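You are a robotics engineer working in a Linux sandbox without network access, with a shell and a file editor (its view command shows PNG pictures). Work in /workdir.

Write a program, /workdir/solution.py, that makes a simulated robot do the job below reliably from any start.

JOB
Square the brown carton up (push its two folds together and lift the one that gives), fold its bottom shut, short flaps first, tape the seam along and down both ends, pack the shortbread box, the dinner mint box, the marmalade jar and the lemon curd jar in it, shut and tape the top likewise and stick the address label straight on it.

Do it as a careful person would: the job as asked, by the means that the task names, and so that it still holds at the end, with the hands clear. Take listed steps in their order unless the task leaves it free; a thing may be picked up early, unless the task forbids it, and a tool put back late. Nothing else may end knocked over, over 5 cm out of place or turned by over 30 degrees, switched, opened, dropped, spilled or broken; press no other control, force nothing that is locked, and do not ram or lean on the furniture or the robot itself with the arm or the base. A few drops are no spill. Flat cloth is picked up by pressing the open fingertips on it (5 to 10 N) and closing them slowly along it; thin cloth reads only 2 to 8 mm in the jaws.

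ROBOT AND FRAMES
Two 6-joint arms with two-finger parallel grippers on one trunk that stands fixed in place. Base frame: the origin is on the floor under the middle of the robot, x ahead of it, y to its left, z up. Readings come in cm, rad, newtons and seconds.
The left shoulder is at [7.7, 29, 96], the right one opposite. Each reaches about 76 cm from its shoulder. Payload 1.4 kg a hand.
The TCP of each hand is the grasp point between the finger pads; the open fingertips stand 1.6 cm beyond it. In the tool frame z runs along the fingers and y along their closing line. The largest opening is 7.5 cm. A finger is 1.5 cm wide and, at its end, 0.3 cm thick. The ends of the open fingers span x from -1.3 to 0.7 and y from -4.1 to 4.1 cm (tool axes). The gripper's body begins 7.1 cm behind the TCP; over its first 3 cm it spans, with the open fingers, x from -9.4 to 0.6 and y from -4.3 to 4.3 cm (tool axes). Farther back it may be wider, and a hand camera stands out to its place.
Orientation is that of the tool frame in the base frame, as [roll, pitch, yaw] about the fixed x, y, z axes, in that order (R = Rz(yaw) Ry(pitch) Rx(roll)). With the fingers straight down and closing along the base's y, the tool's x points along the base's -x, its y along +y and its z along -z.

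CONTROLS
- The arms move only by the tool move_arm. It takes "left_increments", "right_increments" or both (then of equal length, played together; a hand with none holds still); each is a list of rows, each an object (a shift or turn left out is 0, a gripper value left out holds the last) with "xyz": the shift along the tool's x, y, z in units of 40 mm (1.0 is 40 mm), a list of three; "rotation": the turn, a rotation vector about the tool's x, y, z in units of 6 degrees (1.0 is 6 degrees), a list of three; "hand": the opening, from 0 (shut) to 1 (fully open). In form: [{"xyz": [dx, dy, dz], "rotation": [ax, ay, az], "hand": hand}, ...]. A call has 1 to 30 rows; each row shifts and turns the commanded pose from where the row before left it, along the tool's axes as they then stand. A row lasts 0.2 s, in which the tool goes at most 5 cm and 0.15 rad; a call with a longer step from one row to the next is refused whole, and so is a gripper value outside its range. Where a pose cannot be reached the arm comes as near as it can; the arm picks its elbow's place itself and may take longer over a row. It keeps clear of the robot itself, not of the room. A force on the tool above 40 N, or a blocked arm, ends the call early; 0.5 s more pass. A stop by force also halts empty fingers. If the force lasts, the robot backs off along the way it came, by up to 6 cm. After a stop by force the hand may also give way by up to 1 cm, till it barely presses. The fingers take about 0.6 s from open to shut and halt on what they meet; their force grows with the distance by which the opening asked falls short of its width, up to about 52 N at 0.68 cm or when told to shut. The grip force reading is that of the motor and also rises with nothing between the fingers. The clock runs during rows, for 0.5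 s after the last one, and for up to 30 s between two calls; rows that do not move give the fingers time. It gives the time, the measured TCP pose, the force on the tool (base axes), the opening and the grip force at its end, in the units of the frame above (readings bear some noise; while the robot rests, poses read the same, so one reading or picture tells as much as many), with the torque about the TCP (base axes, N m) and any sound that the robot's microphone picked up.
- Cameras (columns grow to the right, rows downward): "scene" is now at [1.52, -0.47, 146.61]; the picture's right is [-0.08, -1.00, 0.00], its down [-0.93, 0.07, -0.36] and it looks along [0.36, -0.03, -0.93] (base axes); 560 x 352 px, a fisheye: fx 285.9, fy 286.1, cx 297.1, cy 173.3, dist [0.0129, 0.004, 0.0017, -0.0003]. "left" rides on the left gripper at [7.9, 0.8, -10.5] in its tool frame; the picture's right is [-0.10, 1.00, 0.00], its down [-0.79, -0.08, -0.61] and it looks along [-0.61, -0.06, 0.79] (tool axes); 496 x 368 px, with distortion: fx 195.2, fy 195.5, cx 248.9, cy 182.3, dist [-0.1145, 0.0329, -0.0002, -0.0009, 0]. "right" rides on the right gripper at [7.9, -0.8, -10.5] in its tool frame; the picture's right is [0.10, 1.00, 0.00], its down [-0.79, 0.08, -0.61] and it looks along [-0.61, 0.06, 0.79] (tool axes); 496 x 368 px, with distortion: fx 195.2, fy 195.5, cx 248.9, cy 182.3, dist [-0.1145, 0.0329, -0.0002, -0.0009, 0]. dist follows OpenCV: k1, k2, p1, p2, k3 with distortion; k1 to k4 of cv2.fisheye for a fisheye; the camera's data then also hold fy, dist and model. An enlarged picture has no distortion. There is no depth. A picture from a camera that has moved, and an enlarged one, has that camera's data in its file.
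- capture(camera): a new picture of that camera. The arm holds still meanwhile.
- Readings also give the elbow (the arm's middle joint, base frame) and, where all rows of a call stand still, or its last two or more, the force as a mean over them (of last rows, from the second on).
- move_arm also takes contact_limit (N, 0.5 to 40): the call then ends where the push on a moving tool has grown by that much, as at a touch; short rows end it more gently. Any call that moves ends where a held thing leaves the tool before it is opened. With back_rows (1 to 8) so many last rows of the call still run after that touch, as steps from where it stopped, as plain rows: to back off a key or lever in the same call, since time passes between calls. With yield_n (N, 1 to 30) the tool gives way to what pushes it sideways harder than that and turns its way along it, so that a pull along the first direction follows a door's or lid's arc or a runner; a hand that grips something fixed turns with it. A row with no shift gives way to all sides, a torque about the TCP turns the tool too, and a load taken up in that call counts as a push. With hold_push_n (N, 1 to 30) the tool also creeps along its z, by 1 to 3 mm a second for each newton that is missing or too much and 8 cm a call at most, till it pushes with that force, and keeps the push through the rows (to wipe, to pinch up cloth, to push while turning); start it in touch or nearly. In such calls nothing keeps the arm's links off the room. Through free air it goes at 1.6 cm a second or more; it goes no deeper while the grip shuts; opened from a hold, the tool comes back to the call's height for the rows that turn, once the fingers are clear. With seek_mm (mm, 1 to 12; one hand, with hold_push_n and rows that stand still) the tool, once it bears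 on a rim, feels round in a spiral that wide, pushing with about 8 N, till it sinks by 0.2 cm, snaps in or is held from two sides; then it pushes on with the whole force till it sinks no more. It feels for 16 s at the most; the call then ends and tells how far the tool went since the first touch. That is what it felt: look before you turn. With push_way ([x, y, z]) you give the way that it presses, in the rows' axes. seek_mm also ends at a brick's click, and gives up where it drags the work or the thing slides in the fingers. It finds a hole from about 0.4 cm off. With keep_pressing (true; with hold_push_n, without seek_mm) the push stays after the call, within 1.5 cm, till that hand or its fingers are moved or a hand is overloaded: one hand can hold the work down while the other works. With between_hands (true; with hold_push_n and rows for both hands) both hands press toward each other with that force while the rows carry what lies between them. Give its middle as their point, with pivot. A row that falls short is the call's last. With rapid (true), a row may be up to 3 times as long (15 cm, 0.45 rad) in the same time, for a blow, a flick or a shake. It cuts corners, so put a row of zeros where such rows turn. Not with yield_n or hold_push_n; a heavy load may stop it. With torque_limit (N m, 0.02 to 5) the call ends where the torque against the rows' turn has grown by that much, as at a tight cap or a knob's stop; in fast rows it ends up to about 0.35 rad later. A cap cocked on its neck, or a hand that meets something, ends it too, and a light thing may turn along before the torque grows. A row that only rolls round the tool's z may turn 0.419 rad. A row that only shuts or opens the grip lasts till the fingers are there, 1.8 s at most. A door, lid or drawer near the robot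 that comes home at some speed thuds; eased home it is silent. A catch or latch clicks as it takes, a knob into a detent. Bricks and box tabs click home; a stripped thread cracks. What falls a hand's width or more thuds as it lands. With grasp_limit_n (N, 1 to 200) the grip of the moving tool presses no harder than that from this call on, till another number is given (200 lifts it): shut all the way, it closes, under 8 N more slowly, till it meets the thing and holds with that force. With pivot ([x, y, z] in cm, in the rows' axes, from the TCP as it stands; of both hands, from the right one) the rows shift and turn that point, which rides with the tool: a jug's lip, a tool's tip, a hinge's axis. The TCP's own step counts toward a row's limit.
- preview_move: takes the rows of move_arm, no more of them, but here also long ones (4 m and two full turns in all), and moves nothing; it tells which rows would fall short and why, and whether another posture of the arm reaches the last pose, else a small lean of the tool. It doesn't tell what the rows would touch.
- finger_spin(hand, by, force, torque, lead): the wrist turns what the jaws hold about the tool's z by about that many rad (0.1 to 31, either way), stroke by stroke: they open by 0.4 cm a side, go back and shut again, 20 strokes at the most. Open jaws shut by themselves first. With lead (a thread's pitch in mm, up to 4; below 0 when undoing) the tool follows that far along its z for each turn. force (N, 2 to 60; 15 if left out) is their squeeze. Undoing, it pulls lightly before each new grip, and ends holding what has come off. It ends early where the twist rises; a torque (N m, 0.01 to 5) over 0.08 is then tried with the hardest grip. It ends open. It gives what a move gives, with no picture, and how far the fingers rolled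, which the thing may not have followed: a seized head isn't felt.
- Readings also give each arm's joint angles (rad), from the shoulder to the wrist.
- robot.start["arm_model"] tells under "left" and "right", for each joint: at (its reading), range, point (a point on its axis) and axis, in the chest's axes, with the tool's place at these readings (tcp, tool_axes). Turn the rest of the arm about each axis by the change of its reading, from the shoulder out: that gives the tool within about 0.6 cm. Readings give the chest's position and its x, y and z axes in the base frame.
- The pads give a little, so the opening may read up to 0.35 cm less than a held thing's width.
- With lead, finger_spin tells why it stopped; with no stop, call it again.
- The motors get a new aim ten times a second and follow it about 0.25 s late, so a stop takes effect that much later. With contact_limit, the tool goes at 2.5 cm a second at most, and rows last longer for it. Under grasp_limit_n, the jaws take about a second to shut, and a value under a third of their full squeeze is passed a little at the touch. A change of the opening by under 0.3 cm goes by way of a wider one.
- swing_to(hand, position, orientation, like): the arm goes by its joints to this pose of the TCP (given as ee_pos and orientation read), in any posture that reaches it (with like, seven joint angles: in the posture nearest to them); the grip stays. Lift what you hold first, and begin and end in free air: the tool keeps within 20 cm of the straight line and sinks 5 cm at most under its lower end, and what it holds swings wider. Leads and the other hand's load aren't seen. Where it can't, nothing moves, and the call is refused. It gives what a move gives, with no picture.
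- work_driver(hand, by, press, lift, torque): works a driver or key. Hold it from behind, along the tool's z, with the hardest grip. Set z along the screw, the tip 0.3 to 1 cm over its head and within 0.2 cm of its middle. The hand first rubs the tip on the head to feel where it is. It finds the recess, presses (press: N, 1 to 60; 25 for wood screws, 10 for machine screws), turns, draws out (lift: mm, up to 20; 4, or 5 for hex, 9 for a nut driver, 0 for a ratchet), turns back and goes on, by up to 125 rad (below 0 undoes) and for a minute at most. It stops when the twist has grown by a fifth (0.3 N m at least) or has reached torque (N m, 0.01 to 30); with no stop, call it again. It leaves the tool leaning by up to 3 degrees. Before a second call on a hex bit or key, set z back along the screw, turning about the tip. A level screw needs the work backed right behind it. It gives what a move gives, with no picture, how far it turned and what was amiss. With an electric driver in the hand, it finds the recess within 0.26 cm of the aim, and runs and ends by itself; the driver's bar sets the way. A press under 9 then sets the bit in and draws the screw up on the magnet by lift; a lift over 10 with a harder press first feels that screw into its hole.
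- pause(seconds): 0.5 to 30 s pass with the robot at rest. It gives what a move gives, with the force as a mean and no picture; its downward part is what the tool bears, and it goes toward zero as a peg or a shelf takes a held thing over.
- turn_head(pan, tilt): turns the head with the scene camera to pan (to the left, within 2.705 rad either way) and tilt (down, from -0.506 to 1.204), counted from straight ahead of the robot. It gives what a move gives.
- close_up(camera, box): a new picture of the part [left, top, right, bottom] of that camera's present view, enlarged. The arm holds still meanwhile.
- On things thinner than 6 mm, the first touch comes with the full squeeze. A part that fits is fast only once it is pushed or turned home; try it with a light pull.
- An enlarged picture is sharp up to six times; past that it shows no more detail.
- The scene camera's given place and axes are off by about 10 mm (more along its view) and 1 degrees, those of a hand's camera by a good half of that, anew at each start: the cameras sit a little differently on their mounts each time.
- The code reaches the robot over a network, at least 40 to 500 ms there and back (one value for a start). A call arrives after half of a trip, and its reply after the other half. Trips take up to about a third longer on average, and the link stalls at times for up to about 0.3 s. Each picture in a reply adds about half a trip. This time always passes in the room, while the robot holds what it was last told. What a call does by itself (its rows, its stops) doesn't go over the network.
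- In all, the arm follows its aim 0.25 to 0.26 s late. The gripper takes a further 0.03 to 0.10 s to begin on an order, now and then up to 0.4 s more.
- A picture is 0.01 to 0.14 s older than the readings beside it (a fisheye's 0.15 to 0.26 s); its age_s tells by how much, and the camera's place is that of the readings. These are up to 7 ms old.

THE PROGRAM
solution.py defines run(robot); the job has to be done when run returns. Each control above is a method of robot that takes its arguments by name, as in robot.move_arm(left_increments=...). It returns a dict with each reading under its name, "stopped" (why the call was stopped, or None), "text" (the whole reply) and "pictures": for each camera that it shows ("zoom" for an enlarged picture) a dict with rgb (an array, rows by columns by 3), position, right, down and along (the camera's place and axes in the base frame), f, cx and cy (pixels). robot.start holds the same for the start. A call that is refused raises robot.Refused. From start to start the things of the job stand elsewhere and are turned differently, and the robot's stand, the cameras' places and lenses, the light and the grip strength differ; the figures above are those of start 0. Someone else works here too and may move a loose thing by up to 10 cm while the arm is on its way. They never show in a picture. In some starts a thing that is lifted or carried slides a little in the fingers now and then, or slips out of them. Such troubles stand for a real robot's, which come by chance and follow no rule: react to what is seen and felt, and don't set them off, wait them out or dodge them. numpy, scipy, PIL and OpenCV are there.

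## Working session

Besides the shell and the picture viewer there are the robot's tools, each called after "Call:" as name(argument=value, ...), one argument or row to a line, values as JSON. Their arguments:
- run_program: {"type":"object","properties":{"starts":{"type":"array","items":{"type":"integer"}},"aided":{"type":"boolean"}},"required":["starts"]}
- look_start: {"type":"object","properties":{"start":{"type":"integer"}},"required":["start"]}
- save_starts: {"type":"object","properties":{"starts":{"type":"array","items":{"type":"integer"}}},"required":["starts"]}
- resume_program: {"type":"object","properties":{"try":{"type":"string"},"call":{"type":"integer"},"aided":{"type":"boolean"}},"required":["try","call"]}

Start 0 reads:
time: 0.0
left_ee_pos: [30.44, 13.66, 97.34]
left_orientation: [-3.136, 0.0, 3.14]
left_force: [-1.3, -0.2, -0.1]
left_torque: [-0.01, 0.01, -0.01]
left_finger_gap: 7.5
left_grasp_force: 0.0
left_joint angles: [0.513, 0.223, 0.0, 1.602, 1.314, 1.566, 0.513]
left_elbow: [12.9, 26.1, 121.69]
right_ee_pos: [27.71, -44.0, 97.03]
right_orientation: [-3.126, 0.0, 3.14]
right_force: [0.2, -0.9, -0.1]
right_torque: [0.0, -0.01, -0.02]
right_finger_gap: 7.5
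right_grasp_force: 0.2
right_joint angles: [-0.485, 0.086, 0.0, 1.775, 1.274, 1.585, -0.483]
right_elbow: [9.79, -32.01, 122.31]
chest position: [0.01, -0.01, 96.01]
chest axes: [[1.0, 0.0, 0.0], [0.0, 1.0, 0.0], [0.0, 0.0, 1.0]]
head pan, tilt: [-0.077, 1.201]
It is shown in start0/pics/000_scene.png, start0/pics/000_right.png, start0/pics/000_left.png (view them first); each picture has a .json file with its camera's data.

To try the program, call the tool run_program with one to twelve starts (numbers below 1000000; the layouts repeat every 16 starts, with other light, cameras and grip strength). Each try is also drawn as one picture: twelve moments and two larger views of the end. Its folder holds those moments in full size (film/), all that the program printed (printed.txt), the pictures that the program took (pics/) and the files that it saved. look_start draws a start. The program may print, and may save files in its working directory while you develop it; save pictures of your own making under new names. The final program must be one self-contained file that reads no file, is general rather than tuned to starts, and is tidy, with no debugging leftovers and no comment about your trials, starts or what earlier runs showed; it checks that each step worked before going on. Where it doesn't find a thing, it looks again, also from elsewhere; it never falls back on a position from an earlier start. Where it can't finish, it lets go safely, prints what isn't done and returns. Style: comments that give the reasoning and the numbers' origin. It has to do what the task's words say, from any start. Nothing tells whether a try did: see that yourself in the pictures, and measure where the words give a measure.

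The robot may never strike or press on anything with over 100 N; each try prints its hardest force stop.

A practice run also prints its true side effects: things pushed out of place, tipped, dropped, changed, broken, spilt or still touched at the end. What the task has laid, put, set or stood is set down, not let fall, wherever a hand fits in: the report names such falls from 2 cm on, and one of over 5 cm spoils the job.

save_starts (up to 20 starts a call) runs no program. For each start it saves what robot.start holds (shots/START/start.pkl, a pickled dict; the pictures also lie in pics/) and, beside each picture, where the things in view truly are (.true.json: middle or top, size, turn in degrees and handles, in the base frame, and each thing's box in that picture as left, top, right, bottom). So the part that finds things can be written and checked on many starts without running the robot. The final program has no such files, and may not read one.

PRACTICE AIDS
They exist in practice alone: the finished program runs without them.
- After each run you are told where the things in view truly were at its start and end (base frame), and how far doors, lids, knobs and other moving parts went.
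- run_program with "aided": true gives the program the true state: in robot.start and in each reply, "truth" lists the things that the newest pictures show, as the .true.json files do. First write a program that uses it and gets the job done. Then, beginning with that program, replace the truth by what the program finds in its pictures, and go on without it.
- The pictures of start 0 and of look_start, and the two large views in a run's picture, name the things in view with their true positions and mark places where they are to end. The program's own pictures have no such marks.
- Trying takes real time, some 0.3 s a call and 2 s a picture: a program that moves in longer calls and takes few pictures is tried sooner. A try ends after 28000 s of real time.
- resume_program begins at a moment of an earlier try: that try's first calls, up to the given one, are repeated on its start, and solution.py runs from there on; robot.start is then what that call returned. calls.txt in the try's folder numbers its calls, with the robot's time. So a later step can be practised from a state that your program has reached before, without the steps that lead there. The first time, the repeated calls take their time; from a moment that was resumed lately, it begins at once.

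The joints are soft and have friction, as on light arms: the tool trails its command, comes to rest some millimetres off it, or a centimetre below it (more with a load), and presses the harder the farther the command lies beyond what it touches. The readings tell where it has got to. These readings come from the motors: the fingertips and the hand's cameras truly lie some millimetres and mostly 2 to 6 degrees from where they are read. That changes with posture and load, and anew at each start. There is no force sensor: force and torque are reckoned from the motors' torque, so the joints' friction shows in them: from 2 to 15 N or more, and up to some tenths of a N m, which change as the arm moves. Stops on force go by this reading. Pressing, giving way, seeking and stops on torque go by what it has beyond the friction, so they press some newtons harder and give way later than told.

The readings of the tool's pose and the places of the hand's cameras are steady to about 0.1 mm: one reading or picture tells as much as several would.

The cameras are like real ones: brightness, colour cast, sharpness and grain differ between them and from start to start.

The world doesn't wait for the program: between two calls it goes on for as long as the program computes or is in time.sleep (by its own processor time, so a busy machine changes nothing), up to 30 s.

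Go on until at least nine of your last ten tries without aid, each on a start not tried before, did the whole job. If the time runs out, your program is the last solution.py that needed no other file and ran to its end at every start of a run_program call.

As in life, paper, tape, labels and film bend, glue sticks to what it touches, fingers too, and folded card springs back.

```bash
cd /workdir; ls -laR . | head -50; cat start0/pics/*.json; nproc; free -g; python3 -c "import cv2, numpy, scipy; print(cv2.__version__, numpy.__version__, scipy.__version__)"
```

```text
.:
total 16
drwxr-xr-x  4 agent agent 4096 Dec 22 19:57 .
drwxr-xr-x 22 root  root  4096 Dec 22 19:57 ..
drwxr-xr-x  2 agent agent 4096 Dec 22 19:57 pics
drwxr-xr-x  3 agent agent 4096 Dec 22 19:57 start0

./pics:
total 8
drwxr-xr-x 2 agent agent 4096 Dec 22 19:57 .
drwxr-xr-x 4 agent agent 4096 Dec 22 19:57 ..

./start0:
total 12
drwxr-xr-x 3 agent agent 4096 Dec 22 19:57 .
drwxr-xr-x 4 agent agent 4096 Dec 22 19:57 ..
drwxr-xr-x 2 agent agent 4096 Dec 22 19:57 pics

./start0/pics:
total 828
drwxr-xr-x 2 agent agent   4096 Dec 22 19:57 .
drwxr-xr-x 3 agent agent   4096 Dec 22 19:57 ..
-rw-r--r-- 1 agent agent    278 Jan  1  1970 000_left.json
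-rw-r--r-- 1 agent agent 264584 Jan  1  1970 000_left.png
-rw-r--r-- 1 agent agent    275 Jan  1  1970 000_right.json
-rw-r--r-- 1 agent agent 259310 Jan  1  1970 000_right.png
-rw-r--r-- 1 agent agent    270 Jan  1  1970 000_scene.json
-rw-r--r-- 1 agent agent 296495 Jan  1  1970 000_scene.png
{"position": [22.53, 14.43, 107.85], "right": [0.0983, 0.9951, -0.0055], "down": [0.7872, -0.0744, 0.6122], "along": [0.6088, -0.0645, -0.7907], "f": 195.2, "cx": 248.9, "cy": 182.3, "fy": 195.5, "dist": [-0.1145, 0.0329, -0.0002, -0.0009, 0], "model": "radial", "age_s": 0.041}{"position": [19.68, -44.58, 107.46], "right": [-0.0964, 0.9952, -0.0163], "down": [0.7878, 0.0863, 0.61], "along": [0.6084, 0.046, -0.7922], "f": 195.2, "cx": 248.9, "cy": 182.3, "fy": 195.5, "dist": [-0.1145, 0.0329, -0.0002, -0.0009, 0], "model": "radial", "age_s": 0.054}{"position": [1.52, -0.47, 146.61], "right": [-0.0767, -0.9971, 0.0], "down": [-0.9293, 0.0715, -0.3624], "along": [0.3613, -0.0278, -0.932], "f": 285.9, "cx": 297.1, "cy": 173.3, "fy": 286.1, "dist": [0.0129, 0.004, 0.0017, -0.0003], "model": "fisheye", "age_s": 0.172}2
               total        used        free      shared  buff/cache   available
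Mem:               3           0           3           0           0           3
Swap:              0           0           0
4.12.0 2.3.5 1.16.1
```

View /workdir/start0/pics/000_scene.png

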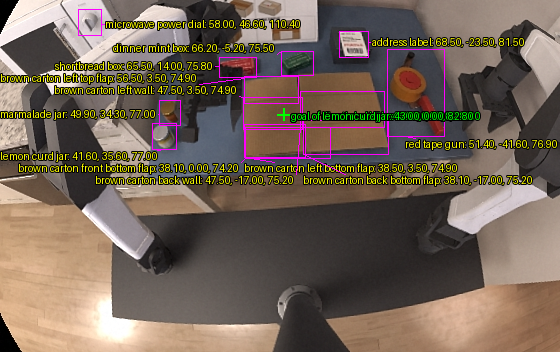

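View /workdir/start0/pics/000_left.png

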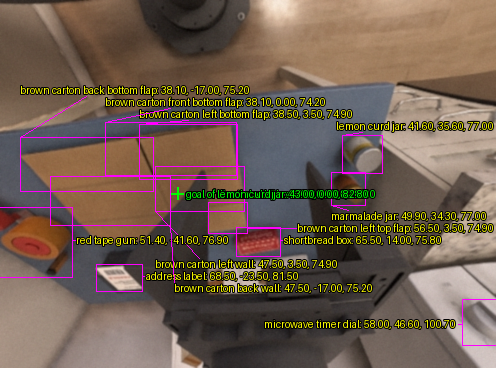

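View /workdir/start0/pics/000_right.png

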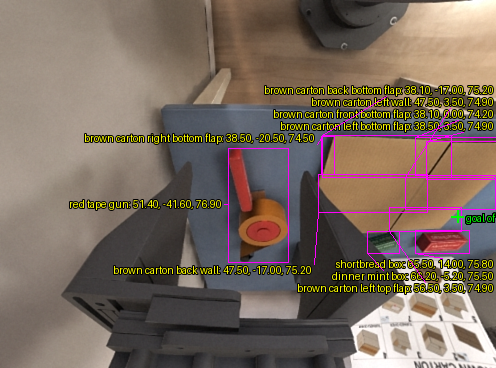

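Call:
save_starts(
  starts=[0,1,2,3,4,5,6,7,8,9,10,11,12,13,14,15],
)

```text
shots/0: start.pkl, pics/000_scene.true.json, pics/000_right.true.json, pics/000_left.true.json
shots/1: start.pkl, pics/000_scene.true.json, pics/000_right.true.json, pics/000_left.true.json
shots/2: start.pkl, pics/000_scene.true.json, pics/000_right.true.json, pics/000_left.true.json
shots/3: start.pkl, pics/000_scene.true.json, pics/000_right.true.json, pics/000_left.true.json
shots/4: start.pkl, pics/000_scene.true.json, pics/000_right.true.json, pics/000_left.true.json
shots/5: start.pkl, pics/000_scene.true.json, pics/000_right.true.json, pics/000_left.true.json
shots/6: start.pkl, pics/000_scene.true.json, pics/000_right.true.json, pics/000_left.true.json
shots/7: start.pkl, pics/000_scene.true.json, pics/000_right.true.json, pics/000_left.true.json
shots/8: start.pkl, pics/000_scene.true.json, pics/000_right.true.json, pics/000_left.true.json
shots/9: start.pkl, pics/000_scene.true.json, pics/000_right.true.json, pics/000_left.true.json
shots/10: start.pkl, pics/000_scene.true.json, pics/000_right.true.json, pics/000_left.true.json
shots/11: start.pkl, pics/000_scene.true.json, pics/000_right.true.json, pics/000_left.true.json
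shots/12: start.pkl, pics/000_scene.true.json, pics/000_right.true.json, pics/000_left.true.json
shots/13: start.pkl, pics/000_scene.true.json, pics/000_right.true.json, pics/000_left.true.json
shots/14: start.pkl, pics/000_scene.true.json, pics/000_right.true.json, pics/000_left.true.json
shots/15: start.pkl, pics/000_scene.true.json, pics/000_right.true.json, pics/000_left.true.json
```

Call:
look_start(
  start=1,
)

```text
time: 0.0
left_ee_pos: [33.22, 21.28, 97.3]
left_orientation: [3.135, -0.007, 3.141]
left_force: [-0.4, 0.2, 0.0]
left_torque: [-0.01, 0.01, 0.01]
left_finger_gap: 7.49
left_grasp_force: 0.1
left_joint angles: [0.271, 0.222, 0.0, 1.607, 1.319, 1.576, 0.271]
left_elbow: [13.52, 27.9, 121.8]
right_ee_pos: [26.47, -6.54, 97.3]
right_orientation: [3.14, -0.002, -3.138]
right_force: [0.2, -0.7, 0.0]
right_torque: [-0.03, -0.01, 0.0]
right_finger_gap: 7.49
right_grasp_force: 0.1
right_joint angles: [0.756, 0.267, 0.0, 1.552, 1.325, 1.567, 0.752]
right_elbow: [12.5, -23.91, 121.5]
chest position: [0.01, 0.02, 96.01]
chest axes: [[1.0, 0.0004, 0.0], [-0.0004, 1.0, 0.0], [0.0, 0.0, 1.0]]
head pan, tilt: [-0.389, 0.782]
pictures: runs/002_start1/pics/000_scene.png, runs/002_start1/pics/000_right.png, runs/002_start1/pics/000_left.png
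```

```bash
cd /workdir; ls -R shots/0 runs; cat shots/0/pics/000_scene.true.json; python3 -c "
import pickle
d=pickle.load(open('shots/0/start.pkl','rb'))
for k,v in d.items():
    if k=='pictures':
        for c,p in v.items(): print(c,{a:(b if a!='rgb' else b.shape) for a,b in p.items()})
    else: print(k,repr(v))
"
```

```text
runs:
002_start1

runs/002_start1:
pics

runs/002_start1/pics:
000_left.json
000_left.png
000_right.json
000_right.png
000_scene.json
000_scene.png

shots/0:
pics
start.pkl

shots/0/pics:
000_left.json
000_left.png
000_left.true.json
000_right.json
000_right.png
000_right.true.json
000_scene.json
000_scene.png
000_scene.true.json
{"time_s": 0.0, "things": [{"name": "shortbread box", "centre": [65.5, 14.0, 75.8], "size": [11.0, 5.0, 3.6], "yaw": 95.0, "tilt": 0, "foot_top_z": [74.0, 77.6], "box": [219, 57, 256, 77]}, {"name": "brown carton inside", "top": [43.0, 0.0, 82.8], "size": [22.8, 15.8], "yaw": -90.0}, {"name": "dinner mint box", "centre": [66.2, -5.2, 75.5], "size": [9.0, 4.5, 3.0], "yaw": 116.0, "tilt": 0, "foot_top_z": [74.0, 77.0], "box": [281, 51, 313, 75]}, {"name": "marmalade jar", "centre": [49.9, 34.3, 77.0], "size": [5.2, 5.2, 6.0], "yaw": 111.0, "tilt": 0, "foot_top_z": [74.0, 80.0], "box": [159, 100, 180, 125]}, {"name": "lemon curd jar", "centre": [41.6, 35.6, 77.0], "size": [5.2, 5.2, 6.0], "yaw": -94.0, "tilt": 0, "foot_top_z": [74.0, 80.0], "box": [152, 123, 176, 149]}, {"name": "address label", "centre": [68.5, -23.5, 81.5], "size": [7.6, 11.4, 0.0], "yaw": -90.0, "tilt": 0, "foot_top_z": [81.4, 81.6], "box": [339, 31, 368, 57]}, {"name": "brown carton left bottom flap", "centre": [38.5, 3.5, 74.9], "handles": [[35.0, 0.8, 75.0]], "moves": "turns", "axis": [0.0, -1.0, 0.03], "pivot": [42.8, 3.5, 74.9], "now": 0.0, "shut_open":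 [90.0, 0.0], "box": [244, 124, 305, 157]}, {"name": "brown carton front bottom flap", "centre": [38.1, 0.0, 74.2], "handles": [[34.6, 3.9, 74.2]], "moves": "turns", "axis": [0.0, 1.0, 0.0], "pivot": [42.4, 0.0, 74.2], "now": 0.0, "shut_open": [90.0, 0.0], "box": [245, 127, 330, 158]}, {"name": "brown carton left wall", "centre": [47.5, 3.5, 74.9], "moves": "turns", "axis": [-1.0, 0.0, 0.0], "pivot": [47.5, -5.0, 75.0], "now": 2.0, "shut_open": [90.0, 0.0], "box": [243, 97, 302, 129]}, {"name": "red tape gun", "centre": [51.4, -41.6, 76.9], "size": [30.7, 12.5, 5.8], "yaw": 10.0, "tilt": 0, "foot_top_z": [74.0, 79.8], "handles": [[42.5, -44.9, 76.9]], "box": [387, 49, 444, 136]}, {"name": "brown carton right bottom flap", "centre": [38.5, -20.5, 74.5], "handles": [[35.0, -17.8, 74.4]], "moves": "turns", "axis": [0.0, 1.0, -0.03], "pivot": [42.8, -20.5, 74.5], "now": -0.0, "shut_open": [90.0, 0.0]}, {"name": "brown carton left top flap", "centre": [56.5, 3.5, 74.9], "handles": [[60.0, 3.5, 74.9]], "moves": "turns", "axis": [0.0, 1.0, -0.03], "pivot": [52.2, 3.5, 74.9], "now": 0.0, "shut_open": [90.0, 0.0], "box": [244, 76, 298, 103]}, {"name": "brown carton back bottom flap", "centre": [38.1, -17.0, 75.2], "handles": [[34.6, -20.9, 75.2]], "moves": "turns", "axis": [0.0, -1.0, 0.0], "pivot": [42.4, -17.0, 75.2], "now": 0.0, "shut_open": [90.0, 0.0], "box": [303, 120, 388, 154]}, {"name": "brown carton back wall", "centre": [47.5, -17.0, 75.2], "moves": "turns", "axis": [-1.0, 0.0, 0.0], "pivot": [47.5, -29.0, 75.0], "now": 178.0, "shut_open": [90.0, 0.0], "box": [300, 91, 384, 127]}, {"name": "microwave timer dial", "centre": [58.0, 46.6, 100.7], "handles": [[58.0, 46.6, 100.7]], "moves": "turns", "axis": [1.0, 0.0, 0.0], "pivot": [59.4, 46.6, 100.7], "now": 0.0, "shut_open":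 [0.0, 300.0]}, {"name": "microwave power dial", "centre": [58.0, 46.6, 110.4], "handles": [[58.0, 46.6, 110.4]], "moves": "turns", "axis": [1.0, 0.0, 0.0], "pivot": [59.4, 46.6, 110.4], "now": 180.0, "shut_open": [0.0, 180.0], "box": [78, 9, 101, 35]}]}stopped None
text 'time: 0.0\nleft_ee_pos: [30.44, 13.66, 97.34]\nleft_orientation: [-3.136, 0.0, 3.14]\nleft_force: [-1.3, -0.2, -0.1]\nleft_torque: [-0.01, 0.01, -0.01]\nleft_finger_gap: 7.5\nleft_grasp_force: 0.0\nleft_joint angles: [0.513, 0.223, 0.0, 1.602, 1.314, 1.566, 0.513]\nleft_elbow: [12.9, 26.1, 121.69]\nright_ee_pos: [27.71, -44.0, 97.03]\nright_orientation: [-3.126, 0.0, 3.14]\nright_force: [0.2, -0.9, -0.1]\nright_torque: [0.0, -0.01, -0.02]\nright_finger_gap: 7.5\nright_grasp_force: 0.2\nright_joint angles: [-0.485, 0.086, 0.0, 1.775, 1.274, 1.585, -0.483]\nright_elbow: [9.79, -32.01, 122.31]\nchest position: [0.01, -0.01, 96.01]\nchest axes: [[1.0, 0.0, 0.0], [0.0, 1.0, 0.0], [0.0, 0.0, 1.0]]\nhead pan, tilt: [-0.077, 1.201]'
time 0.0
left_ee_pos [30.44, 13.66, 97.34]
left_orientation [-3.136, 0.0, 3.14]
left_force [-1.3, -0.2, -0.1]
left_torque [-0.01, 0.01, -0.01]
left_finger_gap 7.5
left_grasp_force 0.0
left_joint angles [0.513, 0.223, 0.0, 1.602, 1.314, 1.566, 0.513]
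left_elbow [12.9, 26.1, 121.69]
right_ee_pos [27.71, -44.0, 97.03]
right_orientation [-3.126, 0.0, 3.14]
right_force [0.2, -0.9, -0.1]
right_torque [0.0, -0.01, -0.02]
right_finger_gap 7.5
right_grasp_force 0.2
right_joint angles [-0.485, 0.086, 0.0, 1.775, 1.274, 1.585, -0.483]
right_elbow [9.79, -32.01, 122.31]
chest position [0.01, -0.01, 96.01]
chest axes [[1.0, 0.0, 0.0], [0.0, 1.0, 0.0], [0.0, 0.0, 1.0]]
head pan, tilt [-0.077, 1.201]
scene {'position': array([  1.52,  -0.47, 146.61]), 'right': array([-0.0767, -0.9971,  0.    ]), 'down': array([-0.9293,  0.0715, -0.3624]), 'along': array([ 0.3613, -0.0278, -0.932 ]), 'f': 285.9, 'cx': 297.1, 'cy': 173.3, 'fy': 286.1, 'dist': array([ 0.0129,  0.004 ,  0.0017, -0.0003]), 'model': 'fisheye', 'age_s': 0.172, 'rgb': (352, 560, 3)}
right {'position': array([ 19.68, -44.58, 107.46]), 'right': array([-0.0964,  0.9952, -0.0163]), 'down': array([0.7878, 0.0863, 0.61  ]), 'along': array([ 0.6084,  0.046 , -0.7922]), 'f': 195.2, 'cx': 248.9, 'cy': 182.3, 'fy': 195.5, 'dist': array([-0.1145,  0.0329, -0.0002, -0.0009,  0.    ]), 'model': 'radial', 'age_s': 0.054, 'rgb': (368, 496, 3)}
left {'position': array([ 22.53,  14.43, 107.85]), 'right': array([ 0.0983,  0.9951, -0.0055]), 'down': array([ 0.7872, -0.0744,  0.6122]), 'along': array([ 0.6088, -0.0645, -0.7907]), 'f': 195.2, 'cx': 248.9, 'cy': 182.3, 'fy': 195.5, 'dist': array([-0.1145,  0.0329, -0.0002, -0.0009,  0.    ]), 'model': 'radial', 'age_s': 0.041, 'rgb': (368, 496, 3)}
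arm_model {'left': {'at': [0.51348, 0.2241, 0.0, 1.60186, 1.31336, 1.56643, 0.51243], 'range': [[-2.58309, 3.01942], [-1.53589, 2.05949], [0.0, 0.0], [0.03491, 3.05433], [-1.53589, 1.53589], [0.03491, 3.10669], [-2.05949, 2.05949]], 'point': [[6.0, 30.0, -4.09], [7.74, 29.02, 0.0], [7.74, 29.02, 0.0], [12.85, 26.13, 25.74], [34.82, 13.75, 25.36], [38.28, 11.8, 17.97], [34.84, 13.72, 14.43]], 'axis': [[0.0, 0.0, -1.0], [0.4912, 0.8711, 0.0], [0.0, 0.0, 0.0], [0.4912, 0.8711, 0.0], [0.4912, 0.8711, 0.0], [0.8711, -0.4912, 0.0022], [0.0002, 0.005, 1.0]], 'slides': [False, False, False, False, False, False, False], 'tcp': [30.43, 13.66, 1.33], 'tool_axes': [[-1.0, 0.0011, 0.0002], [0.0011, 1.0, -0.005], [-0.0002, -0.005, -1.0]]}, 'right': {'at': [-0.48433, 0.08587, 0.0, 1.77517, 1.27374, 1.58528, -0.48293], 'range': [[-2.58309, 3.01942], [-1.53589, 2.05949], [0.0, 0.0], [0.03491, 3.05433], [-1.53589, 1.53589], [0.03491, 3.10669], [-2.05949, 2.05949]], 'point': [[6.0, -30.0, -4.09], [7.77, -30.93, 0.0], [7.77, -30.93, 0.0], [9.78, -31.98, 26.3], [32.07, -43.72, 25.04], [35.61, -45.58, 17.67], [32.11, -43.8, 14.11]], 'axis': [[0.0, 0.0, 1.0], [0.4657, 0.885, 0.0], [0.0, 0.0, 0.0], [0.4657, 0.885, 0.0], [0.4657, 0.885, 0.0], [-0.8849, 0.4657, -0.0068], [-0.0007, -0.016, -0.9999]], 'slides': [False, False, False, False, False, False, False], 'tcp': [27.7, -44.0, 1.02], 'tool_axes': [[-1.0, 0.0016, 0.0007], [0.0015, 0.9999, -0.016], [-0.0007, -0.016, -0.9999]]}}
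```

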